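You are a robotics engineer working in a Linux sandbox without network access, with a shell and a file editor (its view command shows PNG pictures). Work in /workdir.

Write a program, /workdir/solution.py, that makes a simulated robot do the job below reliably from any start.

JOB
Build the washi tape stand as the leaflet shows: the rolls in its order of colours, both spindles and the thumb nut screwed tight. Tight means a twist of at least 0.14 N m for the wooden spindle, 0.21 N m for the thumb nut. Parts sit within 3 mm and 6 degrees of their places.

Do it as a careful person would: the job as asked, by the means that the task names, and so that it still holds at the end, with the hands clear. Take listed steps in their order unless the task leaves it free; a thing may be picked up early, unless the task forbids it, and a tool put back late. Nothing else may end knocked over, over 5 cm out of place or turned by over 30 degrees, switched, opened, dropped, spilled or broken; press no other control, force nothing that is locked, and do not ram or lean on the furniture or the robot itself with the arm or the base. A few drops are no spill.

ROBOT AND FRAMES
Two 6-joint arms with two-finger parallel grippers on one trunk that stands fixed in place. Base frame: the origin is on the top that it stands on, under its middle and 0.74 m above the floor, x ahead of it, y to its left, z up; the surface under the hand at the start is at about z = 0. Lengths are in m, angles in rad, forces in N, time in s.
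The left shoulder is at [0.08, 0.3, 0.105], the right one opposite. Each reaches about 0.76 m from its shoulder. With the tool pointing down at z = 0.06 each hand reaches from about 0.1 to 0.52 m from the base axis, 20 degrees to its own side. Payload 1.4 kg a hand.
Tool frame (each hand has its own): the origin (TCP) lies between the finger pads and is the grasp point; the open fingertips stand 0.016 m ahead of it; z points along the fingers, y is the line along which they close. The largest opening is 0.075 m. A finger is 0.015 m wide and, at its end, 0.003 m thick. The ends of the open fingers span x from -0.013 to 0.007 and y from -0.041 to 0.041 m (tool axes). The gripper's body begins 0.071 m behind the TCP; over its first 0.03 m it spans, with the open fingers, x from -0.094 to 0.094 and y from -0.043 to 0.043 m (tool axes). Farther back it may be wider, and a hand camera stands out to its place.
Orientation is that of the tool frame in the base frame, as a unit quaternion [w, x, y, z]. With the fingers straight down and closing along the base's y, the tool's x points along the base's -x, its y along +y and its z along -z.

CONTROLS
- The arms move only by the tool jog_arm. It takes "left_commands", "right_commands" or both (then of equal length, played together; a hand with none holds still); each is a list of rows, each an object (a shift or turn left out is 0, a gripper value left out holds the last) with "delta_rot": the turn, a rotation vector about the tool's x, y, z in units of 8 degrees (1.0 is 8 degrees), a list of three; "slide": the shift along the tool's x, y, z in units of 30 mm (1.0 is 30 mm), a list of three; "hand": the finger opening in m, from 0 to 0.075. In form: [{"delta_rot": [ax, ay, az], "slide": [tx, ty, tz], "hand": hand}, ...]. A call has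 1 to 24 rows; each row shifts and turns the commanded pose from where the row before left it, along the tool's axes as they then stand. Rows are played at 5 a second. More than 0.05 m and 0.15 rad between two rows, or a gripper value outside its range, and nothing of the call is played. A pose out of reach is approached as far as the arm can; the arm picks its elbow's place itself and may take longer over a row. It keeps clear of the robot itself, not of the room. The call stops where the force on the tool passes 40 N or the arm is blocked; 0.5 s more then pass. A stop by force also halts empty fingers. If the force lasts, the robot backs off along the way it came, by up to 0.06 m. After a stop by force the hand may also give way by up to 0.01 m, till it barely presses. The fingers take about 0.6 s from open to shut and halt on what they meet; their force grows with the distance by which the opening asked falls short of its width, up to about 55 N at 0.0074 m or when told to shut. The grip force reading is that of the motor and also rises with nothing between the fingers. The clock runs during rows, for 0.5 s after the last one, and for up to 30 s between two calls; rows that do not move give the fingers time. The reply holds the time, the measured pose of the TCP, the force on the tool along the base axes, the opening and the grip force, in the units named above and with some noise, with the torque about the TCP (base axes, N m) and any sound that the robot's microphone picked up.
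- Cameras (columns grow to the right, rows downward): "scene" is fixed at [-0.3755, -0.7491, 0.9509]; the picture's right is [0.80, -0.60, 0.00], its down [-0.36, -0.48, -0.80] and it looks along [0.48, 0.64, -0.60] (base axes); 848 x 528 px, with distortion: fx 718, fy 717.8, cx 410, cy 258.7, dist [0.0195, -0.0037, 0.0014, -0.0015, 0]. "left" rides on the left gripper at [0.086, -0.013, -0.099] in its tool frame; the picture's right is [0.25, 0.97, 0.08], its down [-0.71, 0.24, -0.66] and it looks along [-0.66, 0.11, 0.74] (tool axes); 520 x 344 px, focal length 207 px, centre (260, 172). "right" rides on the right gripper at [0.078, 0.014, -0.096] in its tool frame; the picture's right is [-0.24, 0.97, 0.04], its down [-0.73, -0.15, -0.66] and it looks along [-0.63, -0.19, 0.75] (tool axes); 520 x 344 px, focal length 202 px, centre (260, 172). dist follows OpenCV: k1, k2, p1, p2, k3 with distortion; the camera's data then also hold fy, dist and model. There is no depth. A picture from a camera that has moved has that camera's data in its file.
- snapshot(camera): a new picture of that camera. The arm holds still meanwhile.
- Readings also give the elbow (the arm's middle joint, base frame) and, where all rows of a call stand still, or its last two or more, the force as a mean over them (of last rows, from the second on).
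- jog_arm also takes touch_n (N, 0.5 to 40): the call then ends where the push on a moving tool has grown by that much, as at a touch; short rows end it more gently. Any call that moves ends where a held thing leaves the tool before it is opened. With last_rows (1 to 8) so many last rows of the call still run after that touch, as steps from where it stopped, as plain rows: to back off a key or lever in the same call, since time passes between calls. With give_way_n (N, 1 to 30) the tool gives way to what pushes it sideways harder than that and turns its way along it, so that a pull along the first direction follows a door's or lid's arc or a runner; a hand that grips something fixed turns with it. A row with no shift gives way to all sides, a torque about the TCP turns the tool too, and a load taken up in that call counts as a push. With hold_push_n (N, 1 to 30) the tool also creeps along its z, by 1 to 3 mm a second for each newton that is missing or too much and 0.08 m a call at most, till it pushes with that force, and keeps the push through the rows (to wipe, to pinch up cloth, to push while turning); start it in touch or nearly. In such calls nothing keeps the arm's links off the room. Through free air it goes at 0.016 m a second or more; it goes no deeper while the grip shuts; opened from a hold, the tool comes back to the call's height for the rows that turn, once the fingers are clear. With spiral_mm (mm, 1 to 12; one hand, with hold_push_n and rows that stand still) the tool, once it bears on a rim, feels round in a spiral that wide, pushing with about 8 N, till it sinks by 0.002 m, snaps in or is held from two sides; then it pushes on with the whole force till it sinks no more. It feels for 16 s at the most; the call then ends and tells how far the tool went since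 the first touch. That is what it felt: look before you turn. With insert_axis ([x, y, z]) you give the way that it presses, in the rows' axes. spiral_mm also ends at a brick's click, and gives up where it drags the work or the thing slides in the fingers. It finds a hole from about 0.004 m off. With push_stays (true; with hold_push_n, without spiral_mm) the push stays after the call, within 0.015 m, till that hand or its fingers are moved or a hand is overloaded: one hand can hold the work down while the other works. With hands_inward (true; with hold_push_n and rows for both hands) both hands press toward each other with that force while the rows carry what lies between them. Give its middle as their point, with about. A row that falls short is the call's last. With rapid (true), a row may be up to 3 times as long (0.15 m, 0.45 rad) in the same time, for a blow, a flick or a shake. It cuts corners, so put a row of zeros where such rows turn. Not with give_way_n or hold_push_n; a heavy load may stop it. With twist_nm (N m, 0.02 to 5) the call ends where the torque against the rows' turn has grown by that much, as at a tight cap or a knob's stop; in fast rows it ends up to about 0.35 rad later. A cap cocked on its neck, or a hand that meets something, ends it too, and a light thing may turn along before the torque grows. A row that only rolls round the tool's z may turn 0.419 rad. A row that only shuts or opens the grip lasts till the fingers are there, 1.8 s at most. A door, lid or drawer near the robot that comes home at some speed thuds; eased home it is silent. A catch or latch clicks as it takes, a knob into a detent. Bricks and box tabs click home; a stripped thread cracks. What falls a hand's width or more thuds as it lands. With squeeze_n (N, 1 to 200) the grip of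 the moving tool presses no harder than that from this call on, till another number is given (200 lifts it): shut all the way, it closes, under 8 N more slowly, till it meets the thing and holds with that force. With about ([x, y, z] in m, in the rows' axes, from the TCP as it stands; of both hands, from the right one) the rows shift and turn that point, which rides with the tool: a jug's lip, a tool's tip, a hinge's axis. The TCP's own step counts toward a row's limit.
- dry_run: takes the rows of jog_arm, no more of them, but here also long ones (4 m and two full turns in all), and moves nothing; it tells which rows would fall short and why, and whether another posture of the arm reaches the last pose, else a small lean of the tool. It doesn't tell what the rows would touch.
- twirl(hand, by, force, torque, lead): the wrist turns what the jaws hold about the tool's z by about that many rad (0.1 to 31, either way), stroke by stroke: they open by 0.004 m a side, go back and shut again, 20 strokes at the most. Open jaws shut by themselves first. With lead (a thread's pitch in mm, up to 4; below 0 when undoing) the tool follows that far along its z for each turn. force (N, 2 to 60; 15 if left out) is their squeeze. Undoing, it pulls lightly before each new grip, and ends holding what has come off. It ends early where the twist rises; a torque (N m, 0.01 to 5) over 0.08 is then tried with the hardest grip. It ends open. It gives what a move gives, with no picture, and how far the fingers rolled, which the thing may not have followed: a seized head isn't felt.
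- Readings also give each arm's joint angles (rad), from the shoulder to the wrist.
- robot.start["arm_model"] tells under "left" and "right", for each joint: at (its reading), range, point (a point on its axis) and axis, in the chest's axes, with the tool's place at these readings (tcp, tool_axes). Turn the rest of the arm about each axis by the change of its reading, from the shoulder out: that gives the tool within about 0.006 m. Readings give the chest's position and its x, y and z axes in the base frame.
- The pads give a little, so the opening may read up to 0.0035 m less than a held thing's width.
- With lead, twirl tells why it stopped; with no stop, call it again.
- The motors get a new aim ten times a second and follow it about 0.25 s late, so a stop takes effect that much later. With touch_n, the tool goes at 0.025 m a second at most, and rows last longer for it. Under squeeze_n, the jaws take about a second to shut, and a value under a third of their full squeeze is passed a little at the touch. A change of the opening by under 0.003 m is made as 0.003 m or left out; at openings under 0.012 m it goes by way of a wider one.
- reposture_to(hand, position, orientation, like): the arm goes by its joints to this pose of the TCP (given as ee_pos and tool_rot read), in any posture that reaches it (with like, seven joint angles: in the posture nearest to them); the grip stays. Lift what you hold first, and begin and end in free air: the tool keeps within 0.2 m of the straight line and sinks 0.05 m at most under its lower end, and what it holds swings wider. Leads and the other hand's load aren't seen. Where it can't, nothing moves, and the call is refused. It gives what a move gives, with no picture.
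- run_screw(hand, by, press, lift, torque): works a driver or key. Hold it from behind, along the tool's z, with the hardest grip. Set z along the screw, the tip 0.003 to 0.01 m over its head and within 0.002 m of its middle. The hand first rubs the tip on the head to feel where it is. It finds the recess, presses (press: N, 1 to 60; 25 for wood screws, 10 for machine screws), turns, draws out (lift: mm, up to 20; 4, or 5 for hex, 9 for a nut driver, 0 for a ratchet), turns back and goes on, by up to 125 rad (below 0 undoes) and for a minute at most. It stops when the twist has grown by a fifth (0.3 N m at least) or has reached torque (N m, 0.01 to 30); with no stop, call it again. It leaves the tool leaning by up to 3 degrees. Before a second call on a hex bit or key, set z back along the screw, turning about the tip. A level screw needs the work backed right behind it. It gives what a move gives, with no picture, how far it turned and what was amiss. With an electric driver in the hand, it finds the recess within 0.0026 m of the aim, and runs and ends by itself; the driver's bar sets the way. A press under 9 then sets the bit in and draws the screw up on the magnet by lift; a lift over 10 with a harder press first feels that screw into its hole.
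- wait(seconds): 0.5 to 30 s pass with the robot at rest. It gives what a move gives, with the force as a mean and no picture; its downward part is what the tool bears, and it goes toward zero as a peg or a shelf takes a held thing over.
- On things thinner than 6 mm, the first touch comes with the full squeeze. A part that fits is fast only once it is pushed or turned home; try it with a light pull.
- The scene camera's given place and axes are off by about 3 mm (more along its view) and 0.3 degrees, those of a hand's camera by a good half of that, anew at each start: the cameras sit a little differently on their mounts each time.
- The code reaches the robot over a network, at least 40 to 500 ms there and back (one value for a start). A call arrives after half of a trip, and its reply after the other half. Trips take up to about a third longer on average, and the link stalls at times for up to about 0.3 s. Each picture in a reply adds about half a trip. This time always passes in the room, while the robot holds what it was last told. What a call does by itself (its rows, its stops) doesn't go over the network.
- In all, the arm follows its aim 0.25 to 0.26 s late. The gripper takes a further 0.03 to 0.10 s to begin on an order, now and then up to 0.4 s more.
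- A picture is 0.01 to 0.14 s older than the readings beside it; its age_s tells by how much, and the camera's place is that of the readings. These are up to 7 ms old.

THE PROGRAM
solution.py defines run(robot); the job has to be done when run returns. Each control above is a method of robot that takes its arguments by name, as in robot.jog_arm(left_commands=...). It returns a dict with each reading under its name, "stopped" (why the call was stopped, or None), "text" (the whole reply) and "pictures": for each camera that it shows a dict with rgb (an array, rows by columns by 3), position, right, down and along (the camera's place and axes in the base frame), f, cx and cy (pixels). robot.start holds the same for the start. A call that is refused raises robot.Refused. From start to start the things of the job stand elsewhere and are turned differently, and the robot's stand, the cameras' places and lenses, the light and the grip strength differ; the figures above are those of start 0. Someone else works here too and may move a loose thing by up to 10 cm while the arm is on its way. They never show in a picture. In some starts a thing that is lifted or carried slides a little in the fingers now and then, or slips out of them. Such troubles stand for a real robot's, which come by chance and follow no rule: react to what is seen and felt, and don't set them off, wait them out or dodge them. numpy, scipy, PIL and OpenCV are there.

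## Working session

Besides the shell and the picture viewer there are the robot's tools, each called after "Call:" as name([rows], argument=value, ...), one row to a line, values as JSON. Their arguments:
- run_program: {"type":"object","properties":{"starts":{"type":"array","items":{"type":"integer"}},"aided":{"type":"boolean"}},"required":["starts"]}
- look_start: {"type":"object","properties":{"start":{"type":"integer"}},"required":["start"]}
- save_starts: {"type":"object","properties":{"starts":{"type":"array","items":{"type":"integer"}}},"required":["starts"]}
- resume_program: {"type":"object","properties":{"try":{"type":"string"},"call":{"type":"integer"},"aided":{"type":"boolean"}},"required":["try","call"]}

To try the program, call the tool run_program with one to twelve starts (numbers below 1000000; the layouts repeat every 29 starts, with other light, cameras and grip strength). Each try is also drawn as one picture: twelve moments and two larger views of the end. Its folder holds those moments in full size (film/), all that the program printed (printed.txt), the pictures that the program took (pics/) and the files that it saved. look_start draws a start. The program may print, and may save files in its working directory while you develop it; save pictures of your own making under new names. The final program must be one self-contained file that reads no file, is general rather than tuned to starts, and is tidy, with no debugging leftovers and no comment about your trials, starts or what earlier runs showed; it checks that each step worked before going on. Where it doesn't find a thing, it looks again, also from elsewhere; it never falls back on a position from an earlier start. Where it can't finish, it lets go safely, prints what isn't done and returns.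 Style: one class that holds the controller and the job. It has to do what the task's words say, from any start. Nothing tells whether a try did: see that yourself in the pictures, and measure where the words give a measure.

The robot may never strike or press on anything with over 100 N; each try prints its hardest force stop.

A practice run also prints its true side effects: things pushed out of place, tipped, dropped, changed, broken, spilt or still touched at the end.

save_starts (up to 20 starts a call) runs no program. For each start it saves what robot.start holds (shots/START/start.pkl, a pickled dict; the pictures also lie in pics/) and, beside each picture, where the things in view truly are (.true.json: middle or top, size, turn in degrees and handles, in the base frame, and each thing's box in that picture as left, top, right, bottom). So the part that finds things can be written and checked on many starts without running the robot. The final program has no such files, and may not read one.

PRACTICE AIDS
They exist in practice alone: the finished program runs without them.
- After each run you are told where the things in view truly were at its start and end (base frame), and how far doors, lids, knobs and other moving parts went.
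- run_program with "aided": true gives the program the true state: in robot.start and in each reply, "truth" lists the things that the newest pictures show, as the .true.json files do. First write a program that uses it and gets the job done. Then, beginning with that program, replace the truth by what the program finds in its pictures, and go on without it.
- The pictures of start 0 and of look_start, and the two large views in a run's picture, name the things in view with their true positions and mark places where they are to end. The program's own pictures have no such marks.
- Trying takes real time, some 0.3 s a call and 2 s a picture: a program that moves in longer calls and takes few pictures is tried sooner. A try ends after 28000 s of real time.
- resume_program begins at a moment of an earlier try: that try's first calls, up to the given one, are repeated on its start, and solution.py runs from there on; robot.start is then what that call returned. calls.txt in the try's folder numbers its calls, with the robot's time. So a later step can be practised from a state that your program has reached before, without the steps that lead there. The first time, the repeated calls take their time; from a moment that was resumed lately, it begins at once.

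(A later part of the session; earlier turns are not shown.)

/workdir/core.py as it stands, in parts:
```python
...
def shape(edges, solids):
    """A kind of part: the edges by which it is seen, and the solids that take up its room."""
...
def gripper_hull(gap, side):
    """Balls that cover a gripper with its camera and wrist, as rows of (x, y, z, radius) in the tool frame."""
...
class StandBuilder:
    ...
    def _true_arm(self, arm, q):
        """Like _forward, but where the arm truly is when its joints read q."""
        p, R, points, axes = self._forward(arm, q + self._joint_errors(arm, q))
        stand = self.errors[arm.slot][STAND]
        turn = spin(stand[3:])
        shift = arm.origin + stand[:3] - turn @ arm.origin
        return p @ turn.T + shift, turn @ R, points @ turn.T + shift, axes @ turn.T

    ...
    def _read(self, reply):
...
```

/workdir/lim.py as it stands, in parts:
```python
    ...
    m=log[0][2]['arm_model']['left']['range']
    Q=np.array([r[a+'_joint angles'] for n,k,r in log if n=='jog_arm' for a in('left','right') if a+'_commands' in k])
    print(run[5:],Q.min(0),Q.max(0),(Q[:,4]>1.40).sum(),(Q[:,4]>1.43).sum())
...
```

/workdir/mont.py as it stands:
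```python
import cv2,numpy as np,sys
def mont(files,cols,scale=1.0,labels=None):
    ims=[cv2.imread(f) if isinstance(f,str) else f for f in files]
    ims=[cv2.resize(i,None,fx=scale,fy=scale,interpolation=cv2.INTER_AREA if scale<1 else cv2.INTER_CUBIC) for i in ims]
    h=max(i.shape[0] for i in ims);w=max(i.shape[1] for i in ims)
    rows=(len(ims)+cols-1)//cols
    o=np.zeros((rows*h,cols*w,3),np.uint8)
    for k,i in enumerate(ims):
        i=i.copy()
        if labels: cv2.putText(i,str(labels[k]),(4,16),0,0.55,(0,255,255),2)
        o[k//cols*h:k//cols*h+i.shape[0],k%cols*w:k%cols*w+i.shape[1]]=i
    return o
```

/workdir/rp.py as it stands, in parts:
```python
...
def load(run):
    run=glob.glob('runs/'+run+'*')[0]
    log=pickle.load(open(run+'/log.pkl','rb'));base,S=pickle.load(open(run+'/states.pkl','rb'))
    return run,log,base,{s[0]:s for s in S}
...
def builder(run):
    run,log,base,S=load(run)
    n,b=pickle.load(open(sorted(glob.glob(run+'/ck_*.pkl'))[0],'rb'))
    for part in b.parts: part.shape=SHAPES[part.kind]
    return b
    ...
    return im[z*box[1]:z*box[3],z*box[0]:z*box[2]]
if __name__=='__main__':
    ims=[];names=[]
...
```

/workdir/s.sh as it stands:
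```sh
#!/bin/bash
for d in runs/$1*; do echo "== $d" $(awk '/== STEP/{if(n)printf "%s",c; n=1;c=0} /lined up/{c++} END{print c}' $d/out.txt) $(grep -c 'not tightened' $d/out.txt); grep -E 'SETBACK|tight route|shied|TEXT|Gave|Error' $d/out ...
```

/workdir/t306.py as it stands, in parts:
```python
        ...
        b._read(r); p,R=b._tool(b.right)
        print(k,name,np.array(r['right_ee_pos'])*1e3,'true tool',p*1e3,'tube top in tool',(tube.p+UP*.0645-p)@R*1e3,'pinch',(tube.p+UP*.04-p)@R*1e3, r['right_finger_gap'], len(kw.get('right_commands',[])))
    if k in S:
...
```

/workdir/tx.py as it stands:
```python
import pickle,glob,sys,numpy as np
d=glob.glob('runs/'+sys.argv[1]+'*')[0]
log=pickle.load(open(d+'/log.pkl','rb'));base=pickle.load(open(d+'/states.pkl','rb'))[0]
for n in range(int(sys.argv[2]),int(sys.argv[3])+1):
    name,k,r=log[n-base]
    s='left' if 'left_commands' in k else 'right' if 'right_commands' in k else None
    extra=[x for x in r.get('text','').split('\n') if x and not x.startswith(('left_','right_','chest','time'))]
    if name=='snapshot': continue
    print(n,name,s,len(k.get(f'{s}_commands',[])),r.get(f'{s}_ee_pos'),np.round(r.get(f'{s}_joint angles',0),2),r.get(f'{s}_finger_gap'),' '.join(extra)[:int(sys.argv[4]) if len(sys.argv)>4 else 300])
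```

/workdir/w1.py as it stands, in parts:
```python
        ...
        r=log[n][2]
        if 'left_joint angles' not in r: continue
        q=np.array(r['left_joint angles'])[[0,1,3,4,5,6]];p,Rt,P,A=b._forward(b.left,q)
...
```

Call:
run_program(starts=[450,451,452,453,454,455,456,457], aided=true)

```text
start 450: the program ran to its end; ended at 163 s after 82 calls; force stops 0; side effects: none; picture: runs/041_start450/film.png
truly, at the start (base frame, m): iron stand base middle [0.352, 0.358, 0.05], turned -112.0 degrees; brass tube middle [0.26, 0.29, 0.031], turned -90.0 degrees; red dotty washi roll middle [0.301, 0.19, 0.006], turned 158.0 degrees; orange dotty washi roll middle [0.428, 0.215, 0.006], turned -7.0 degrees; yellow dotty washi roll middle [0.422, 0.463, 0.006], turned -164.0 degrees; green dotty washi roll middle [0.197, 0.299, 0.006], turned 68.0 degrees; teal dotty washi roll middle [0.54, 0.586, 0.006], turned -78.0 degrees; purple dotty washi roll middle [0.446, 0.551, 0.006], turned 155.0 degrees; pink dotty washi roll middle [0.393, 0.095, 0.006], turned 164.0 degrees; keeper bar middle [0.37, 0.598, 0.004], turned -97.0 degrees; wooden spindle middle [0.454, 0.078, 0.013], turned -86.0 degrees; wooden spindle middle [0.451, 0.329, 0.013], turned -141.0 degrees; thumb nut middle [0.215, 0.163, 0.006], turned 41.0 degrees; teal front frame middle [0.425, -0.406, 0.015], turned -91.0 degrees; plaque back middle [0.318, -0.2, 0.027], turned -91.0 degrees; starry backing board middle [0.418, -0.173, 0.012], turned -93.0 degrees
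truly, at the end (base frame, m): iron stand base middle [0.352, 0.358, 0.05], turned -112.0 degrees; brass tube middle [0.26, 0.29, 0.031], turned -90.0 degrees; red dotty washi roll middle [0.301, 0.19, 0.006], turned 158.0 degrees; orange dotty washi roll middle [0.428, 0.215, 0.006], turned -7.0 degrees; yellow dotty washi roll middle [0.422, 0.463, 0.006], turned -164.0 degrees; green dotty washi roll middle [0.197, 0.299, 0.006], turned 68.0 degrees; teal dotty washi roll middle [0.54, 0.586, 0.006], turned -78.0 degrees; blue dotty washi roll middle [0.101, 0.419, 0.006], turned -43.0 degrees; purple dotty washi roll middle [0.446, 0.551, 0.006], turned 155.0 degrees; pink dotty washi roll middle [0.393, 0.095, 0.006], turned 164.0 degrees; keeper bar middle [0.37, 0.598, 0.004], turned -97.0 degrees; wooden spindle middle [0.454, 0.078, 0.013], turned -86.0 degrees; wooden spindle middle [0.451, 0.329, 0.013], turned -141.0 degrees; thumb nut middle [0.215, 0.163, 0.006], turned 41.0 degrees; thick spacer frame middle [0.245, -0.403, 0.018], turned -91.0 degrees; clear pane middle [0.335, -0.405, 0.014], turned -91.0 degrees

start 451: the program ran to its end; ended at 1406 s after 878 calls; force stops 0; side effects: none; picture: runs/041_start451/film.png
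truly, at the start (base frame, m): iron stand base middle [0.357, 0.054, 0.048], turned -101.0 degrees; brass tube middle [0.291, -0.115, 0.03], turned -84.0 degrees; red dotty washi roll middle [0.481, -0.068, 0.005], turned -138.0 degrees; orange dotty washi roll middle [0.264, 0.061, 0.005], turned 103.0 degrees; yellow dotty washi roll middle [0.193, -0.032, 0.005], turned -61.0 degrees; green dotty washi roll middle [0.476, 0.072, 0.005], turned -144.0 degrees; teal dotty washi roll middle [0.384, -0.132, 0.005], turned 133.0 degrees; blue dotty washi roll middle [0.238, 0.238, 0.005], turned -117.0 degrees; purple dotty washi roll middle [0.324, 0.247, 0.005], turned -87.0 degrees; pink dotty washi roll middle [0.178, -0.18, 0.005], turned 166.0 degrees; keeper bar middle [0.46, 0.158, 0.003], turned -14.0 degrees; wooden spindle middle [0.426, 0.25, 0.012], turned 148.0 degrees; wooden spindle middle [0.219, 0.143, 0.012], turned 30.0 degrees; thumb nut middle [0.333, -0.19, 0.005], turned 153.0 degrees; brass press cap middle [0.387, -0.26, 0.004], turned 129.0 degrees; brass press cap middle [0.415, -0.333, 0.004], turned 29.0 degrees
truly, at the end (base frame, m): iron stand base middle [0.357, 0.055, 0.048], turned -101.0 degrees; brass tube middle [0.356, 0.054, 0.048], turned -45.0 degrees; red dotty washi roll middle [0.367, 0.101, 0.023], turned 158.0 degrees; orange dotty washi roll middle [0.366, 0.102, 0.038], turned 113.0 degrees; yellow dotty washi roll middle [0.366, 0.102, 0.053], turned -83.0 degrees; green dotty washi roll middle [0.366, 0.102, 0.068], turned -101.0 degrees; teal dotty washi roll middle [0.348, 0.008, 0.023], turned 177.0 degrees; blue dotty washi roll middle [0.349, 0.008, 0.038], turned -67.0 degrees; purple dotty washi roll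 middle [0.348, 0.007, 0.053], turned -172.0 degrees; pink dotty washi roll middle [0.348, 0.007, 0.068], turned 133.0 degrees; keeper bar middle [0.356, 0.055, 0.085], turned -101.0 degrees; wooden spindle middle [0.348, 0.007, 0.052], turned 124.0 degrees; wooden spindle middle [0.366, 0.102, 0.052], turned -101.0 degrees; thumb nut middle [0.357, 0.055, 0.097], turned 46.0 degrees; plaque back middle [0.297, -0.484, 0.025], turned -94.0 degrees; yellow star charm middle [0.247, -0.347, 0.002], turned -103.0 degrees

start 452: the program ran to its end; ended at 1126 s after 661 calls; force stops 0; side effects: none; picture: runs/041_start452/film.png
truly, at the start (base frame, m): iron stand base middle [0.31, 0.231, 0.044], turned -78.0 degrees; brass tube middle [0.141, 0.147, 0.026], turned -77.0 degrees; red dotty washi roll middle [0.305, 0.097, 0.001], turned -132.0 degrees; orange dotty washi roll middle [0.267, 0.017, 0.001], turned 122.0 degrees; yellow dotty washi roll middle [0.346, 0.021, 0.001], turned 42.0 degrees; green dotty washi roll middle [0.294, 0.389, 0.001], turned 121.0 degrees; blue dotty washi roll middle [0.302, 0.473, 0.001], turned -174.0 degrees; purple dotty washi roll middle [0.416, 0.458, 0.001], turned -65.0 degrees; pink dotty washi roll middle [0.411, -0.039, 0.001], turned -41.0 degrees; keeper bar middle [0.209, 0.305, -0.002], turned 73.0 degrees; wooden spindle middle [0.404, 0.341, 0.007], turned 176.0 degrees; wooden spindle middle [0.404, 0.276, 0.007], turned -176.0 degrees; thumb nut middle [0.418, 0.155, 0.0], turned -149.0 degrees; starry backing board middle [0.425, -0.298, 0.009], turned -91.0 degrees; plaque back middle [0.3, -0.302, 0.021], turned -88.0 degrees; washi stand leaflet middle [0.581, 0.24, 0.126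], turned -88.0 degrees
truly, at the end (base frame, m): iron stand base middle [0.31, 0.232, 0.044], turned -78.0 degrees; brass tube middle [0.311, 0.232, 0.044], turned -50.0 degrees; red dotty washi roll middle [0.3, 0.278, 0.019], turned -39.0 degrees; orange dotty washi roll middle [0.301, 0.278, 0.034], turned 79.0 degrees; yellow dotty washi roll middle [0.299, 0.278, 0.049], turned 27.0 degrees; green dotty washi roll middle [0.301, 0.278, 0.064], turned 119.0 degrees; teal dotty washi roll middle [0.321, 0.185, 0.019], turned 68.0 degrees; blue dotty washi roll middle [0.32, 0.184, 0.034], turned 123.0 degrees; purple dotty washi roll middle [0.319, 0.185, 0.049], turned -157.0 degrees; pink dotty washi roll middle [0.321, 0.185, 0.064], turned -33.0 degrees; keeper bar middle [0.31, 0.232, 0.081], turned -78.0 degrees; wooden spindle middle [0.3, 0.279, 0.048], turned -107.0 degrees; wooden spindle middle [0.32, 0.185, 0.048], turned 131.0 degrees; thumb nut middle [0.31, 0.232, 0.093], turned -19.0 degrees; thick spacer frame middle [0.239, -0.51, 0.012], turned -88.0 degrees; clear pane middle [0.329, -0.506, 0.009], turned -88.0 degrees

start 453: the program ran to its end; ended at 1308 s after 775 calls; force stops 0; side effects: none; picture: runs/041_start453/film.png
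truly, at the start (base frame, m): iron stand base middle [0.394, 0.044, 0.05], turned -78.0 degrees; brass tube middle [0.234, -0.002, 0.032], turned -103.0 degrees; red dotty washi roll middle [0.18, 0.025, 0.007], turned -76.0 degrees; orange dotty washi roll middle [0.409, -0.105, 0.007], turned -178.0 degrees; yellow dotty washi roll middle [0.461, 0.189, 0.007], turned -11.0 degrees; green dotty washi roll middle [0.085, -0.072, 0.007], turned -167.0 degrees; teal dotty washi roll middle [0.479, 0.055, 0.007], turned -145.0 degrees; blue dotty washi roll middle [0.211, -0.124, 0.007], turned 149.0 degrees; purple dotty washi roll middle [0.284, 0.164, 0.007], turned -113.0 degrees; pink dotty washi roll middle [0.146, 0.193, 0.007], turned 69.0 degrees; keeper bar middle [0.337, 0.318, 0.005], turned 65.0 degrees; wooden spindle middle [0.294, 0.222, 0.014], turned 165.0 degrees; wooden spindle middle [0.482, 0.312, 0.014], turned 22.0 degrees; thumb nut middle [0.379, -0.163, 0.007], turned -26.0 degrees; brass press cap middle [0.372, -0.33, 0.006], turned 61.0 degrees; brass press cap middle [0.389, -0.245, 0.006], turned 99.0 degrees
truly, at the end (base frame, m): iron stand base middle [0.394, 0.044, 0.05], turned -78.0 degrees; brass tube middle [0.394, 0.044, 0.05], turned -119.0 degrees; red dotty washi roll middle [0.383, 0.091, 0.025], turned -32.0 degrees; orange dotty washi roll middle [0.383, 0.091, 0.04], turned -180.0 degrees; yellow dotty washi roll middle [0.383, 0.091, 0.055], turned -132.0 degrees; green dotty washi roll middle [0.383, 0.091, 0.07], turned -129.0 degrees; teal dotty washi roll middle [0.404, -0.003, 0.025], turned 132.0 degrees; blue dotty washi roll middle [0.404, -0.003, 0.04], turned -173.0 degrees; purple dotty washi roll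 middle [0.404, -0.002, 0.055], turned -145.0 degrees; pink dotty washi roll middle [0.404, -0.002, 0.07], turned 26.0 degrees; keeper bar middle [0.395, 0.043, 0.087], turned -78.0 degrees; wooden spindle middle [0.404, -0.003, 0.054], turned -134.0 degrees; wooden spindle middle [0.384, 0.091, 0.054], turned -132.0 degrees; thumb nut middle [0.394, 0.044, 0.099], turned -56.0 degrees; plaque back middle [0.291, -0.427, 0.027], turned -95.0 degrees; thick spacer frame middle [0.203, -0.625, 0.019], turned -95.0 degrees

start 454: the program ran to its end; ended at 1889 s after 1010 calls; force stops 0; side effects: washi nut on the floor; picture: runs/041_start454/film.png
truly, at the start (base frame, m): iron stand base middle [0.306, 0.095, 0.048], turned -93.0 degrees; brass tube middle [0.154, 0.041, 0.029], turned -103.0 degrees; red dotty washi roll middle [0.349, -0.077, 0.004], turned 13.0 degrees; orange dotty washi roll middle [0.127, 0.228, 0.004], turned 66.0 degrees; yellow dotty washi roll middle [0.211, -0.153, 0.004], turned -103.0 degrees; green dotty washi roll middle [0.266, -0.084, 0.004], turned 180.0 degrees; teal dotty washi roll middle [0.204, 0.255, 0.004], turned 65.0 degrees; blue dotty washi roll middle [0.214, 0.178, 0.004], turned -10.0 degrees; purple dotty washi roll middle [0.206, 0.098, 0.004], turned -100.0 degrees; pink dotty washi roll middle [0.412, 0.179, 0.004], turned -21.0 degrees; keeper bar middle [0.334, 0.309, 0.002], turned -34.0 degrees; wooden spindle middle [0.445, -0.183, 0.011], turned 43.0 degrees; wooden spindle middle [0.398, 0.123, 0.011], turned 168.0 degrees; thumb nut middle [0.156, -0.059, 0.004], turned -114.0 degrees; brass press cap middle [0.367, -0.297, 0.003], turned 124.0 degrees; brass press cap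 middle [0.317, -0.221, 0.003], turned 77.0 degrees
truly, at the end (base frame, m): iron stand base middle [0.306, 0.095, 0.048], turned -93.0 degrees; brass tube middle [0.306, 0.096, 0.047], turned -128.0 degrees; red dotty washi roll middle [0.308, 0.143, 0.022], turned -40.0 degrees; orange dotty washi roll middle [0.309, 0.143, 0.037], turned 125.0 degrees; yellow dotty washi roll middle [0.308, 0.143, 0.052], turned -107.0 degrees; green dotty washi roll middle [0.308, 0.144, 0.067], turned 161.0 degrees; teal dotty washi roll middle [0.304, 0.048, 0.022], turned -25.0 degrees; blue dotty washi roll middle [0.304, 0.047, 0.037], turned 35.0 degrees; purple dotty washi roll middle [0.304, 0.048, 0.052], turned -50.0 degrees; pink dotty washi roll middle [0.304, 0.048, 0.067], turned -54.0 degrees; keeper bar middle [0.305, 0.096, 0.084], turned -93.0 degrees; wooden spindle middle [0.304, 0.047, 0.052], turned 164.0 degrees; wooden spindle middle [0.308, 0.143, 0.052], turned -167.0 degrees; plaque back middle [0.276, -0.43, 0.025], turned -92.0 degrees; thick spacer frame middle [0.2, -0.633, 0.016], turned -92.0 degrees; pink disc charm middle [0.167, -0.327, 0.001], turned -47.0 degrees

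start 455: the program ran to its end; ended at 1098 s after 658 calls; force stops 0; side effects: none; picture: runs/041_start455/film.png
truly, at the start (base frame, m): iron stand base middle [0.267, 0.048, 0.043], turned 173.0 degrees; brass tube middle [0.219, -0.024, 0.024], turned -109.0 degrees; red dotty washi roll middle [0.34, 0.34, -0.001], turned -167.0 degrees; orange dotty washi roll middle [0.414, 0.277, -0.001], turned 120.0 degrees; yellow dotty washi roll middle [0.244, -0.104, -0.001], turned 64.0 degrees; green dotty washi roll middle [0.433, 0.116, -0.001], turned -112.0 degrees; teal dotty washi roll middle [0.107, -0.042, -0.001], turned 113.0 degrees; blue dotty washi roll middle [0.407, 0.002, -0.001], turned -53.0 degrees; purple dotty washi roll middle [0.364, -0.131, -0.001], turned -117.0 degrees; pink dotty washi roll middle [0.333, -0.206, -0.001], turned 146.0 degrees; keeper bar middle [0.212, 0.287, -0.003], turned -41.0 degrees; wooden spindle middle [0.179, 0.193, 0.006], turned 164.0 degrees; wooden spindle middle [0.333, 0.16, 0.006], turned -94.0 degrees; thumb nut middle [0.371, -0.058, -0.001], turned -102.0 degrees; brass press cap middle [0.397, -0.324, -0.002], turned 144.0 degrees; brass press cap middle [0.408, -0.256, -0.002], turned 90.0 degrees
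truly, at the end (base frame, m): iron stand base middle [0.269, 0.05, 0.043], turned 171.0 degrees; brass tube middle [0.269, 0.05, 0.042], turned -49.0 degrees; red dotty washi roll middle [0.316, 0.042, 0.017], turned -167.0 degrees; orange dotty washi roll middle [0.316, 0.041, 0.032], turned 79.0 degrees; yellow dotty washi roll middle [0.316, 0.042, 0.047], turned 74.0 degrees; green dotty washi roll middle [0.316, 0.041, 0.062], turned -156.0 degrees; teal dotty washi roll middle [0.222, 0.057, 0.017], turned -60.0 degrees; blue dotty washi roll middle [0.222, 0.058, 0.032], turned 10.0 degrees; purple dotty washi roll middle [0.221, 0.058, 0.047], turned -72.0 degrees; pink dotty washi roll middle [0.221, 0.058, 0.062], turned -167.0 degrees; keeper bar middle [0.27, 0.05, 0.079], turned -10.0 degrees; wooden spindle middle [0.221, 0.058, 0.047], turned -2.0 degrees; thumb nut middle [0.269, 0.05, 0.091], turned 112.0 degrees; plaque back middle [0.289, -0.455, 0.02], turned -91.0 degrees; pink disc charm middle [0.154, -0.337, -0.004], turned -41.0 degrees; thick spacer frame middle [0.215, -0.658, 0.011], turned -91.0 degrees

start 456: the program ran to its end; ended at 1099 s after 682 calls; force stops 0; side effects: none; picture: runs/041_start456/film.png
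truly, at the start (base frame, m): iron stand base middle [0.22, 0.041, 0.041], turned 2.0 degrees; brass tube middle [0.339, -0.041, 0.022], turned -123.0 degrees; orange dotty washi roll middle [0.258, 0.34, -0.002], turned 86.0 degrees; yellow dotty washi roll middle [0.133, 0.198, -0.002], turned 64.0 degrees; green dotty washi roll middle [0.235, 0.215, -0.002], turned 58.0 degrees; teal dotty washi roll middle [0.478, -0.015, -0.002], turned -2.0 degrees; blue dotty washi roll middle [0.407, -0.01, -0.002], turned 97.0 degrees; purple dotty washi roll middle [0.476, -0.288, -0.002], turned -173.0 degrees; pink dotty washi roll middle [0.315, -0.203, -0.002], turned -139.0 degrees; keeper bar middle [0.345, 0.231, -0.005], turned -40.0 degrees; wooden spindle middle [0.411, -0.089, 0.004], turned -163.0 degrees; wooden spindle middle [0.413, 0.079, 0.004], turned -17.0 degrees; thumb nut middle [0.404, -0.137, -0.003], turned 80.0 degrees; brass press cap middle [0.398, -0.246, -0.003], turned 79.0 degrees; brass press cap middle [0.392, -0.379, -0.003], turned 125.0 degrees; brass press cap middle [0.304, -0.286, -0.003], turned 127.0 degrees
truly, at the end (base frame, m): iron stand base middle [0.22, 0.043, 0.041], turned 3.0 degrees; brass tube middle [0.221, 0.043, 0.04], turned -158.0 degrees; red dotty washi roll middle [0.172, 0.041, 0.016], turned 154.0 degrees; orange dotty washi roll middle [0.173, 0.041, 0.031], turned -38.0 degrees; yellow dotty washi roll middle [0.173, 0.041, 0.046], turned -55.0 degrees; green dotty washi roll middle [0.172, 0.041, 0.061], turned 31.0 degrees; teal dotty washi roll middle [0.268, 0.044, 0.016], turned 25.0 degrees; blue dotty washi roll middle [0.268, 0.045, 0.031], turned 56.0 degrees; purple dotty washi roll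 middle [0.269, 0.046, 0.046], turned 107.0 degrees; pink dotty washi roll middle [0.268, 0.044, 0.061], turned -99.0 degrees; keeper bar middle [0.22, 0.042, 0.078], turned 2.0 degrees; wooden spindle middle [0.172, 0.041, 0.045], turned -85.0 degrees; wooden spindle middle [0.268, 0.045, 0.045], turned 13.0 degrees; thumb nut middle [0.22, 0.043, 0.09], turned -91.0 degrees; pink disc charm middle [0.253, -0.465, -0.005], turned -143.0 degrees; yellow star charm middle [0.188, -0.36, -0.005], turned -46.0 degrees

start 457: the program ran to its end; ended at 1645 s after 945 calls; force stops 0; side effects: none; picture: runs/041_start457/film.png
truly, at the start (base frame, m): iron stand base middle [0.435, 0.019, 0.042], turned 177.0 degrees; brass tube middle [0.303, -0.009, 0.024], turned -123.0 degrees; red dotty washi roll middle [0.339, 0.284, -0.001], turned 145.0 degrees; orange dotty washi roll middle [0.42, 0.29, -0.001], turned -26.0 degrees; yellow dotty washi roll middle [0.457, 0.189, -0.001], turned -13.0 degrees; green dotty washi roll middle [0.247, 0.318, -0.001], turned -4.0 degrees; teal dotty washi roll middle [0.572, -0.128, -0.001], turned 167.0 degrees; blue dotty washi roll middle [0.242, -0.094, -0.001], turned -80.0 degrees; purple dotty washi roll middle [0.25, 0.196, -0.001], turned 22.0 degrees; pink dotty washi roll middle [0.379, -0.074, -0.001], turned -31.0 degrees; keeper bar middle [0.195, 0.253, -0.004], turned -1.0 degrees; wooden spindle middle [0.255, 0.068, 0.005], turned 47.0 degrees; wooden spindle middle [0.485, -0.069, 0.005], turned 1.0 degrees; thumb nut middle [0.344, 0.123, -0.002], turned 168.0 degrees; brass press cap middle [0.372, -0.311, -0.002], turned 147.0 degrees; brass press cap middle [0.442, -0.288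, -0.002], turned 92.0 degrees
truly, at the end (base frame, m): iron stand base middle [0.436, 0.022, 0.042], turned 177.0 degrees; red dotty washi roll middle [0.484, 0.02, 0.017], turned 122.0 degrees; orange dotty washi roll middle [0.483, 0.019, 0.032], turned -42.0 degrees; yellow dotty washi roll middle [0.484, 0.019, 0.047], turned -19.0 degrees; green dotty washi roll middle [0.484, 0.02, 0.062], turned -101.0 degrees; teal dotty washi roll middle [0.387, 0.024, 0.017], turned 135.0 degrees; blue dotty washi roll middle [0.389, 0.024, 0.032], turned -37.0 degrees; purple dotty washi roll middle [0.388, 0.025, 0.047], turned 72.0 degrees; pink dotty washi roll middle [0.387, 0.024, 0.062], turned -6.0 degrees; keeper bar middle [0.437, 0.021, 0.079], turned -3.0 degrees; wooden spindle middle [0.388, 0.024, 0.046], turned 162.0 degrees; wooden spindle middle [0.484, 0.019, 0.046], turned 78.0 degrees; thumb nut middle [0.108, 0.32, 0.005], turned 3.0 degrees; yellow star charm middle [0.215, -0.317, -0.004], turned -136.0 degrees; plaque back middle [0.359, -0.44, 0.019], turned -87.0 degrees; thick spacer frame middle [0.301, -0.648, 0.01], turned -87.0 degrees
```

```bash
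cd /workdir && cut -c1-170 runs/041_start450/out.txt | tail -30; ./s.sh 041 2>&1 | cut -c1-200 | tail -40
```

```text
#29 46s find base 13 1.54 [353.9 359.8 0.0] [-0.00 0.00 1.00]
#29 46s find blue roll 13 -0.10 [99.9 421.7 -0.0] [0.00 -0.00 1.00]
#29 46s find keeper bar 13 1.60 [367.9 602.4 0.0] [-0.00 0.00 1.00]
#29 46s find left spindle 13 1.52 [453.0 116.8 14.0] [0.08 -1.00 0.00]
#29 46s find right spindle 13 1.18 [481.1 355.9 14.0] [-0.78 -0.62 -0.00]
#29 46s find brass tube 13 2.03 [260.2 293.1 -0.0] [-0.00 0.00 1.00]
#29 46s find thumb nut 13 1.17 [214.9 165.2 -0.0] [-0.00 -0.00 1.00]
#56 121s label 0.00 68.05
#60 133s label 7.56 -111.85
#60 133s == STEP left spindle
#60 133s plan left spindle right cost 6.93 0.69 2.17 tilt 45.00 0 via ([0.16 0.12 0.00] 1.00)
#61 143s bending route 16.74
TEXT 62 ['the right forearm leant on something, up to 36 N', 'hardest press of base, trunk or arm so far: 35 N', 'stopped in row 9 (right hand): the arm was blocked; the 
#62 146s SETBACK RuntimeError('the right arm was stopped: stopped in row 9 (right hand): the arm was blocked; the commanded pose is now the measured one')
#64 148s SETBACK RuntimeError('the right arm touched something')
#66 150s SETBACK RuntimeError('the right arm touched something')
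#68 151s SETBACK RuntimeError('the right arm touched something')
#70 153s SETBACK RuntimeError('the right arm touched something')
#72 155s SETBACK RuntimeError('the right arm touched something')
#74 156s SETBACK RuntimeError('the right arm touched something')
#76 158s SETBACK RuntimeError('the right arm touched something')
#76 158s SETBACK RuntimeError('the right arm touched something')
Gave up: the right arm touched something. Not mounted, or not tight: left spindle, right spindle, brass tube, red roll, teal roll, orange roll, blue roll, yellow roll, pu
MEM 417 CPU 54
== runs/041_start451 115151111111001 0
#722 1115s SETBACK ('the thumb nut is not where it was')
#744 1154s SETBACK ('practice drop')
== runs/041_start452 11111111111101 1
#553 911s SETBACK ('practice drop')
== runs/041_start453 1011111111111001 1
#170 322s SETBACK ('the left arm  row 3 (left hand): the held thing left the tool
#562 882s SETBACK ('the right arm  row 8 (right hand): the held thing left the tool
TEXT 603 ['heard: thud']
#604 963s SETBACK ('practice drop')
== runs/041_start454 11111111112100000000 0
TEXT 597 ['heard: thud, thud']
#597 836s SETBACK ('practice drop')
#664 985s SETBACK ('the thumb nut cannot be found')
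#720 1124s SETBACK ('the thumb nut cannot be found')
#777 1268s SETBACK ('the thumb nut cannot be found')
#835 1413s SETBACK ('the thumb nut cannot be found')
#894 1569s SETBACK ('the thumb nut cannot be found')
#951 1714s SETBACK ('the thumb nut cannot be found')
#1007 1854s SETBACK ('the thumb nut cannot be found')
#1007 1854s SETBACK ('the thumb nut cannot be found')
Gave up: the thumb nut cannot be found. Not mounted, or not tight: thumb nut.
== runs/041_start455 101111111111101 0
#161 301s SETBACK ('the left arm  row 7 (left hand): the held thing left the tool
TEXT 563 ['heard: thud']
#564 907s SETBACK ('practice drop')
== runs/041_start456 111111110111101 0
#458 738s SETBACK ('the purple roll is not where it was')
#587 912s SETBACK ('practice drop')
== runs/041_start457 122011111111100000000 0
#735 1084s SETBACK ('practice drop')
#801 1239s SETBACK ('no grasp takes the thumb nut to its place')
#838 1336s SETBACK ('no grasp takes the thumb nut to its place')
#848 1382s SETBACK ('no grasp takes the thumb nut to its place')
#858 1406s SETBACK ('no grasp takes the thumb nut to its place')
#868 1432s SETBACK ('no grasp takes the thumb nut to its place')
#905 1513s SETBACK ('no grasp takes the thumb nut to its place')
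#942 1610s SETBACK ('no grasp takes the thumb nut to its place')
#942 1610s SETBACK ('no grasp takes the thumb nut to its place')
Gave up: no grasp takes the thumb nut to its place. Not mounted, or not tight: thumb nut.
```

```bash
cd /workdir && for r in 451 452 453 454 455 456 457; do echo == $r; awk '/STEP thumb/{s=1} s' runs/041_start$r/out.txt | grep -h "DROPP\|AGAIN\|OVERT\|MOUNTED\|SETBACK\|plan \|set down\|Trace\|Gave" | sed 's/thumb nut//; s/cost.*tilt/tilt/' | cut -c1-130; done
```

```text
== 451
#702 1078s plan  right tilt -0.00 0 via ([0.14 0.02 0.00] 1.00)
#718 1105s set down [139.5 24.6 -1.3] [0.00 -0.00 1.00] [-0.40 -0.80 -0.30]
#719 1106s plan  left tilt -7.00 0 via None
#722 1115s SETBACK RuntimeError('the  is not where it was')
#732 1129s AGAIN  ([187.7 -21.4 7.0] 0.01) (([187.0 -21.0 5.0] 0))
#732 1129s plan  left tilt -7.00 0 via None
#742 1152s DROPPING  0.42 [233.0 1.9 67.8]
#744 1154s SETBACK RuntimeError('practice drop')
#754 1171s AGAIN  ([112.6 38.4 7.0] 0.01) (([111.0 38.0 5.0] 180))
#754 1171s plan  left tilt -7.00 0 via None
#757 1182s OVERTURNED 1.00 (0.29 0.79) (T [111.0 38.0 -2.0] 172 180)
#758 1184s plan  right tilt -142.00 -0.01 via ([0.15 -0.09 0.01] 0.00)
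#772 1214s set down [150.3 -87.6 15.4] [0.88 0.48 -0.07] [-0.6 -1.1 0.5]
#773 1215s plan  left tilt -52.00 0 via ([0.17 -0.04 0.00] 1.00)
#788 1245s set down [173.0 -39.8 1.1] [-0.05 -0.16 0.99] [0.4 0.2 1.9]
#789 1246s plan  left tilt -7.00 0 via None
#877 1402s MOUNTED  [0.1 0.2 93.4] (T [357.0 55.0 90.0] 46 0) (T [357.0 55.0 -2.0] -101 0)
== 452
#539 892s plan  left tilt -0.00 0 via None
#551 908s DROPPING  0.25 [382.3 175.8 79.6]
#553 911s SETBACK RuntimeError('practice drop')
#563 926s AGAIN  ([382.7 175.8 7.0] 0.02) (([377.0 181.0 0.0] 0))
#563 926s plan  left tilt -0.00 0 via None
#660 1122s MOUNTED  [0.2 -0.6 93.6] (T [310.0 232.0 86.0] -19 0) (T [310.0 232.0 -7.0] -78 0)
== 453
#548 859s plan  right tilt -0.00 0 via ([0.17 -0.09 0.00] 1.00)
#562 882s SETBACK RuntimeError('the right arm was stopped: stopped in row 8 (right hand): the held thing left the tool; the comman
#572 899s AGAIN  ([232.9 -110.8 13.7] 90.00) (([233.0 -115.0 14.0] 90))
#572 899s plan  right tilt -52.00 0 via ([0.24 0.14 0.00] 1.00)
#588 934s set down [235.9 135.8 0.9] [0.09 0.15 0.98] [0.2 0.8 1.1]
#589 936s plan  left tilt -7.00 0 via None
#602 960s DROPPING  0.92 [376.6 53.2 109.0]
#604 963s SETBACK RuntimeError('practice drop')
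#643 1035s AGAIN  ([192.9 5.3 13.7] 90.00) (([194.0 1.0 14.0] 90))
#643 1035s plan  right tilt 90.00 0 via ([0.32 -0.10 0.01] 0.00)
#657 1084s set down [316.1 -98.9 16.4] [-0.02 -0.98 -0.20] [-0.50 0.10 0.20]
#658 1086s plan  right tilt -52.00 0 via ([0.24 0.14 0.00] 1.00)
#674 1116s set down [235.9 134.6 0.9] [0.05 0.17 0.98] [-0.3 -1.2 0.4]
#675 1118s plan  left tilt -7.00 0 via None
#774 1303s MOUNTED  [-0.2 0.5 94.0] (T [394.0 44.0 92.0] -56 0) (T [394.0 44.0 0.0] -78 0)
== 454
#582 816s plan  left tilt -0.00 0 via None
#595 834s DROPPING  0.93 [299.2 82.3 109.0]
#597 836s SETBACK RuntimeError('practice drop')
#664 985s AGAIN  False ()
#664 985s SETBACK RuntimeError('the  cannot be found')
#720 1124s AGAIN  False ()
#720 1124s SETBACK RuntimeError('the  cannot be found')
#777 1268s AGAIN  False ()
#777 1268s SETBACK RuntimeError('the  cannot be found')
#835 1413s AGAIN  False ()
#835 1413s SETBACK RuntimeError('the  cannot be found')
#894 1569s AGAIN  False ()
#894 1569s SETBACK RuntimeError('the  cannot be found')
#951 1714s AGAIN  False ()
#951 1714s SETBACK RuntimeError('the  cannot be found')
#1007 1854s AGAIN  False ()
#1007 1854s SETBACK RuntimeError('the  cannot be found')
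#1007 1854s SETBACK RuntimeError('the  cannot be found')
Gave up: the  cannot be found. Not mounted, or not tight: thumb nut.
== 455
#550 883s plan  right tilt -7.00 0 via None
#562 904s DROPPING  0.81 [273.9 31.2 135.1]
#564 907s SETBACK RuntimeError('practice drop')
#575 923s AGAIN  ([271.0 -20.8 7.1] 2.93) (([273.0 -22.0 -1.0] 0))
#575 923s plan  left tilt -0.00 0 via None
#657 1094s MOUNTED  [-0.3 0.4 93.3] (T [269.0 50.0 84.0] 112 0) (T [269.0 50.0 -8.0] 171 0)
== 456
#574 890s plan  right tilt -7.00 0 via None
#585 910s DROPPING  0.38 [354.9 -77.7 67.7]
#587 912s SETBACK RuntimeError('practice drop')
#597 927s AGAIN  ([344.2 -148.2 7.0] 0.02) (([341.0 -144.0 -3.0] 0))
#597 927s plan  right tilt -7.00 0 via None
#681 1094s MOUNTED  [0.2 0.1 93.8] (T [220.0 43.0 83.0] -91 0) (T [220.0 43.0 -10.0] 3 0)
== 457
#724 1067s plan  left tilt -21.00 0 via None
#733 1082s DROPPING  0.75 [395.2 55.9 125.6]
#735 1084s SETBACK RuntimeError('practice drop')
#801 1239s AGAIN  ([101.6 317.3 13.7] 90.00) (([108.0 320.0 5.0] 90))
#801 1239s SETBACK RuntimeError('no grasp takes the  to its place')
#838 1336s AGAIN  ([100.9 319.4 13.7] 89.99) (([108.0 320.0 5.0] 90))
#838 1336s SETBACK RuntimeError('no grasp takes the  to its place')
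#848 1382s AGAIN  ([100.4 325.8 13.7] 90.00) (([108.0 320.0 5.0] 90))
#848 1382s SETBACK RuntimeError('no grasp takes the  to its place')
#858 1406s AGAIN  ([100.5 320.7 13.8] 90.00) (([108.0 320.0 5.0] 90))
#858 1406s SETBACK RuntimeError('no grasp takes the  to its place')
#868 1432s AGAIN  ([100.0 320.3 13.7] 90.00) (([108.0 320.0 5.0] 90))
#868 1432s SETBACK RuntimeError('no grasp takes the  to its place')
#905 1513s AGAIN  ([100.9 321.0 13.8] 89.98) (([108.0 320.0 5.0] 90))
#905 1513s SETBACK RuntimeError('no grasp takes the  to its place')
#942 1610s AGAIN  ([100.7 319.5 13.7] 90.00) (([108.0 320.0 5.0] 90))
#942 1610s SETBACK RuntimeError('no grasp takes the  to its place')
#942 1610s SETBACK RuntimeError('no grasp takes the  to its place')
Gave up: no grasp takes the  to its place. Not mounted, or not tight: thumb nut.
```

```bash
cd /workdir && python3 tx.py 041_start450 56 70 420; ls runs/041_start450/film
```

```text
57 jog_arm left 14 [0.2343, 0.4939, 0.1671] [-0.84 -0.58  0.    2.22  0.83  1.34 -1.09] 0.0749 left joints allow a turn about the tool's z of: [0.873, -3.491]
59 jog_arm left 19 [0.43, 0.2922, 0.166] [0.02 0.19 0.   1.45 1.37 1.8  2.01] 0.0749 left joints allow a turn about the tool's z of: [4.189, 0.0]
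61 jog_arm left 9 [0.1514, 0.4767, 0.2366] [-1.09 -0.37  0.    1.67  1.44  1.58  0.01] 0.0749 left joints allow a turn about the tool's z of: [2.269, -2.269]
62 jog_arm right 24 [0.1731, -0.4638, 0.187] [-1.18 -0.17  0.    1.74  1.5   1.35  0.17] 0.042 right joints allow a turn about the tool's z of: [1.571, -2.443] the right forearm leant on something, up to 36 N hardest press of base, trunk or arm so far: 35 N stops so far: 1 stopped in row 9 (right hand): the arm was blocked; the commanded pose is now the measured one
63 jog_arm right 1 [0.1731, -0.4637, 0.187] [-1.18 -0.17  0.    1.74  1.5   1.35  0.17] 0.042 right joints allow a turn about the tool's z of: [1.571, -2.443] hardest press of base, trunk or arm so far: 35 N stops so far: 1
64 jog_arm right 1 [0.1693, -0.4544, 0.195] [-1.18 -0.14  0.    1.7   1.58  1.35  0.17] 0.042 right joints allow a turn about the tool's z of: [0.698, -1.571] the right forearm leant on something, up to 8 N hardest press of base, trunk or arm so far: 35 N stops so far: 1
65 jog_arm right 1 [0.1691, -0.4542, 0.1951] [-1.18 -0.14  0.    1.7   1.58  1.35  0.17] 0.042 right joints allow a turn about the tool's z of: [0.698, -1.571] the right forearm leant on something, up to 8 N hardest press of base, trunk or arm so far: 35 N stops so far: 1
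66 jog_arm right 1 [0.169, -0.4538, 0.196] [-1.18 -0.14  0.    1.7   1.59  1.35  0.16] 0.042 right joints allow a turn about the tool's z of: [1.222, -2.094] the right forearm leant on something, up to 25 N hardest press of base, trunk or arm so far: 35 N stops so far: 1
67 jog_arm right 1 [0.169, -0.4537, 0.1959] [-1.18 -0.14  0.    1.7   1.59  1.35  0.16] 0.042 right joints allow a turn about the tool's z of: [1.222, -2.094] the right forearm leant on something, up to 30 N hardest press of base, trunk or arm so far: 35 N stops so far: 1
68 jog_arm right 1 [0.1688, -0.4539, 0.1959] [-1.18 -0.14  0.    1.7   1.59  1.35  0.16] 0.042 right joints allow a turn about the tool's z of: [1.222, -2.094] the right forearm leant on something, up to 30 N hardest press of base, trunk or arm so far: 35 N stops so far: 1
69 jog_arm right 1 [0.1689, -0.4538, 0.1959] [-1.18 -0.14  0.    1.7   1.59  1.35  0.16] 0.042 right joints allow a turn about the tool's z of: [1.222, -2.094] the right forearm leant on something, up to 29 N hardest press of base, trunk or arm so far: 35 N stops so far: 1
70 jog_arm right 1 [0.1689, -0.4538, 0.1959] [-1.18 -0.14  0.    1.7   1.59  1.35  0.16] 0.042 right joints allow a turn about the tool's z of: [1.222, -2.094] the right forearm leant on something, up to 26 N hardest press of base, trunk or arm so far: 35 N stops so far: 1
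00_0s.png
01_5s.png
02_18s.png
03_24s.png
04_37s.png
05_80s.png
06_86s.png
07_99s.png
08_116s.png
09_128s.png
10_151s.png
11_163s.png
```

View /workdir/runs/041_start450/film.png

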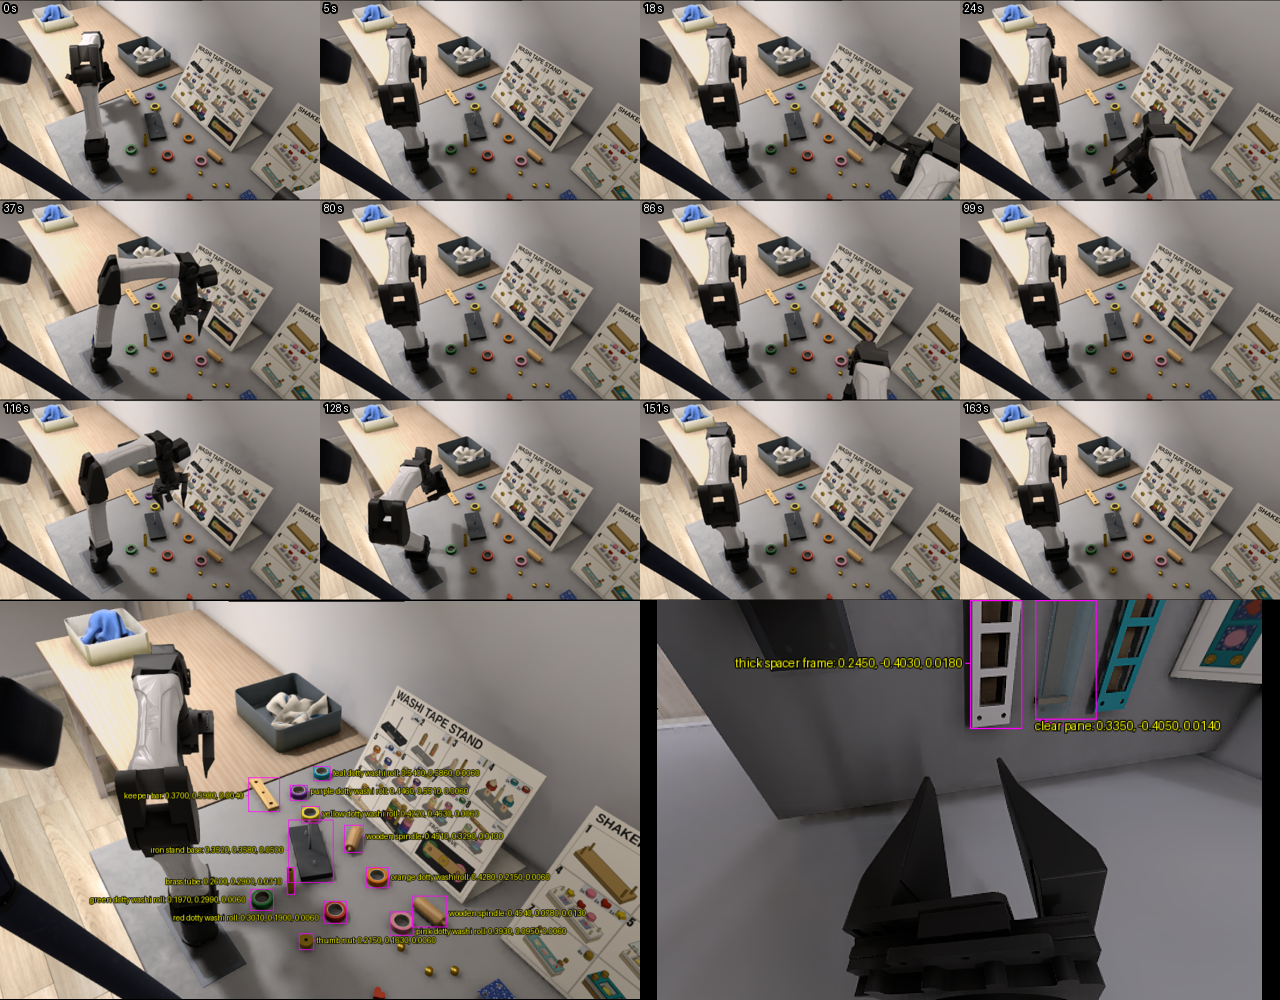

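```bash
cd /workdir && export OMP_NUM_THREADS=1 OPENBLAS_NUM_THREADS=1; cat > sw.py <<'E'
from rp import *
def hull(b,arm,q,gap=.075):
    balls=gripper_hull(gap,arm.side)
    p,R,joints,axes=b._true_arm(arm,q)
    wm=joints[:,4]+.07*arm.side*axes[:,4]
    fore=np.concatenate([np.linspace(joints[:,2],joints[:,3],7,axis=1),*np.linspace(joints[:,3:5].swapaxes(0,1),wm,4,axis=2)],1)
    pts=np.concatenate([p[:,None]+balls[:,:3]@R.transpose(0,2,1),fore],1)
    return pts,np.r_[balls[:,3],np.full(fore.shape[1],.04)],len(balls)
if __name__=='__main__':
    run='041_start450';b=builder(run);_,log,base,S=load(run)
    b._read(log[62][2])
    for nm,q,g in (('blocked',b.right.q,.042),('parked',b.right.parked,.075)):
        pts,r,nb=hull(b,b.right,q[None],g);y=pts[0,:,1]-r
        print(nm,q,'hand',y[:nb].min(),'forearm',y[nb:].min(),pts[0,nb+y[nb:].argmin()],b._true_arm(b.right,q)[2])
    print(len(log[62][1]['right_commands']))
    for d in sorted(glob.glob('runs/0[34][0-9]_*')):
        run=d[5:]
        if int(run[:3])<31 or not glob.glob(d+'/ck_*.pkl'): continue
        b=builder(run);_,log,base,S=load(run);Q={'left':[],'right':[]}
        for l in log:
            if 'left_joint angles' in l[2]:
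                for k in Q: Q[k].append(np.array(l[2][k+'_joint angles'])[[0,1,3,4,5,6]])
        o=[]
        for k in Q:
            a=b.arms[k];pts,r,nb=hull(b,a,np.array(Q[k]+[a.parked]));y=(a.side*pts[...,1]+r).max(1);o+=[y.max(),y[:30].max(),y[-1]]
        print(run,int(run[9:])%29,np.array(o)*1e3//1,'bare to %.2f'%TABLE[b.bare][:,1].max(),sum('leant' in l[2].get('text','') for l in log))
E
python3 sw.py
```

```text
blocked [-1.18 -0.17  1.74  1.5   1.35  0.17] hand -0.5723848644833056 forearm -0.6168929247707302 [ 0.16 -0.58  0.36] [[ 0.05 -0.3   0.11]
 [ 0.06 -0.32  0.11]
 [ 0.04 -0.28  0.37]
 [ 0.14 -0.51  0.43]
 [ 0.14 -0.51  0.35]
 [ 0.14 -0.51  0.35]]
parked [-1.1  -0.36  1.67  1.43  1.57 -0.  ] hand -0.5682278687759399 forearm -0.5553536419692244 [ 0.16 -0.52  0.44] [[ 0.05 -0.3   0.11]
 [ 0.06 -0.32  0.11]
 [ 0.02 -0.23  0.35]
 [ 0.12 -0.43  0.48]
 [ 0.13 -0.46  0.41]
 [ 0.13 -0.46  0.41]]
24Traceback (most recent call last):
  File "/workdir/sw.py", line 25, in <module>
    a=b.arms[k];pts,r,nb=hull(b,a,np.array(Q[k]+[a.parked]));y=(a.side*pts[...,1]+r).max(1);o+=[y.max(),y[:30].max(),y[-1]]
                                                 ^^^^^^^^
AttributeError: 'types.SimpleNamespace' object has no attribute 'parked'
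```

```bash
cd /workdir && export OMP_NUM_THREADS=1 OPENBLAS_NUM_THREADS=1; sed -i 's/int(run\[:3\])<31/int(run[:3])<36/' sw.py; python3 sw.py | tail -n +13 | sort -k2 -n; python3 - <<'E'
import cv2,glob,numpy as np
from mont import mont
ims=[];names=[]
for i in range(29):
    f=glob.glob(f'shots/{i}/pics/*scene*.png')[0];ims.append(cv2.resize(cv2.imread(f),(320,200),interpolation=cv2.INTER_AREA));names.append(str(i))
cv2.imwrite('tmp/m1.jpg',mont(ims,5,1,names))
E
```

```text
036_start232 0 [641. 641. 562. 560. 560. 559.] bare to 0.36 0
24
038_start407 1 [602. 602. 558. 563. 562. 562.] bare to 0.51 0
038_start408 2 [637. 637. 557. 578. 578. 576.] bare to 0.36 0
038_start409 3 [602. 602. 569. 566. 565. 563.] bare to 0.38 0
036_start207 4 [589. 575. 574. 563. 563. 562.] bare to 0.54 0
038_start411 5 [561. 561. 548. 576. 576. 575.] bare to 0.43 0
040_start440 5 [685. 637. 554. 581. 579. 577.] bare to 0.44 0
038_start412 6 [582. 582. 580. 555. 555. 551.] bare to 0.41 0
040_start441 6 [650. 650. 576. 563. 558. 558.] bare to 0.40 0
038_start413 7 [640. 640. 564. 580. 580. 577.] bare to 0.42 0
040_start442 7 [647. 647. 571. 575. 575. 572.] bare to 0.43 0
037_start240 8 [706. 706. 557. 561. 560. 559.] bare to 0.62 0
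040_start443 8 [610. 601. 559. 557. 555. 555.] bare to 0.62 0
037_start241 9 [650. 650. 569. 564. 563. 564.] bare to 0.54 0
039_start416 10 [568. 568. 558. 571. 566. 567.] bare to 0.37 0
037_start243 11 [674. 640. 564. 560. 559. 559.] bare to 0.55 0
038_start418 12 [736. 648. 575. 566. 564. 565.] bare to 0.68 0
037_start245 13 [592. 572. 554. 580. 580. 577.] bare to 0.39 0
036_start304 14 [652. 652. 576. 555. 555. 555.] bare to 0.46 0
037_start247 15 [732. 732. 570. 570. 570. 569.] bare to 0.68 0
038_start421 15 [730. 730. 568. 574. 574. 572.] bare to 0.68 0
041_start450 15 [734. 734. 572. 616. 567. 568.] bare to 0.68 20
036_start306 16 [619. 619. 572. 564. 564. 564.] bare to 0.37 0
037_start306 16 [653. 621. 574. 567. 565. 565.] bare to 0.36 0
041_start451 16 [607. 607. 574. 563. 563. 562.] bare to 0.37 0
037_start249 17 [668. 644. 574. 553. 553. 552.] bare to 0.53 0
041_start452 17 [619. 619. 573. 561. 561. 560.] bare to 0.53 0
037_start250 18 [641. 641. 564. 561. 561. 560.] bare to 0.43 0
041_start453 18 [643. 643. 561. 557. 555. 555.] bare to 0.44 0
039_start425 19 [648. 648. 574. 565. 565. 563.] bare to 0.41 0
041_start454 19 [720. 642. 567. 571. 570. 568.] bare to 0.40 0
039_start426 20 [559. 559. 559. 556. 556. 553.] bare to 0.38 0
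041_start455 20 [629. 629. 565. 549. 548. 548.] bare to 0.38 0
039_start427 21 [639. 639. 560. 574. 574. 570.] bare to 0.37 0
041_start456 21 [596. 596. 560. 578. 578. 575.] bare to 0.37 0
036_start225 22 [646. 646. 561. 571. 570. 571.] bare to 0.41 0
041_start457 22 [683. 572. 560. 575. 575. 573.] bare to 0.40 0
039_start429 23 [645. 645. 569. 562. 562. 559.] bare to 0.39 0
039_start430 24 [744. 729. 566. 552. 552. 552.] bare to 0.68 0
036_start315 25 [562. 562. 561. 579. 579. 577.] bare to 0.46 0
039_start432 26 [647. 647. 572. 571. 571. 570.] bare to 0.38 0
036_start230 27 [713. 608. 577. 572. 572. 571.] bare to 0.64 0
036_start231 28 [666. 615. 554. 576. 576. 575.] bare to 0.68 0
```

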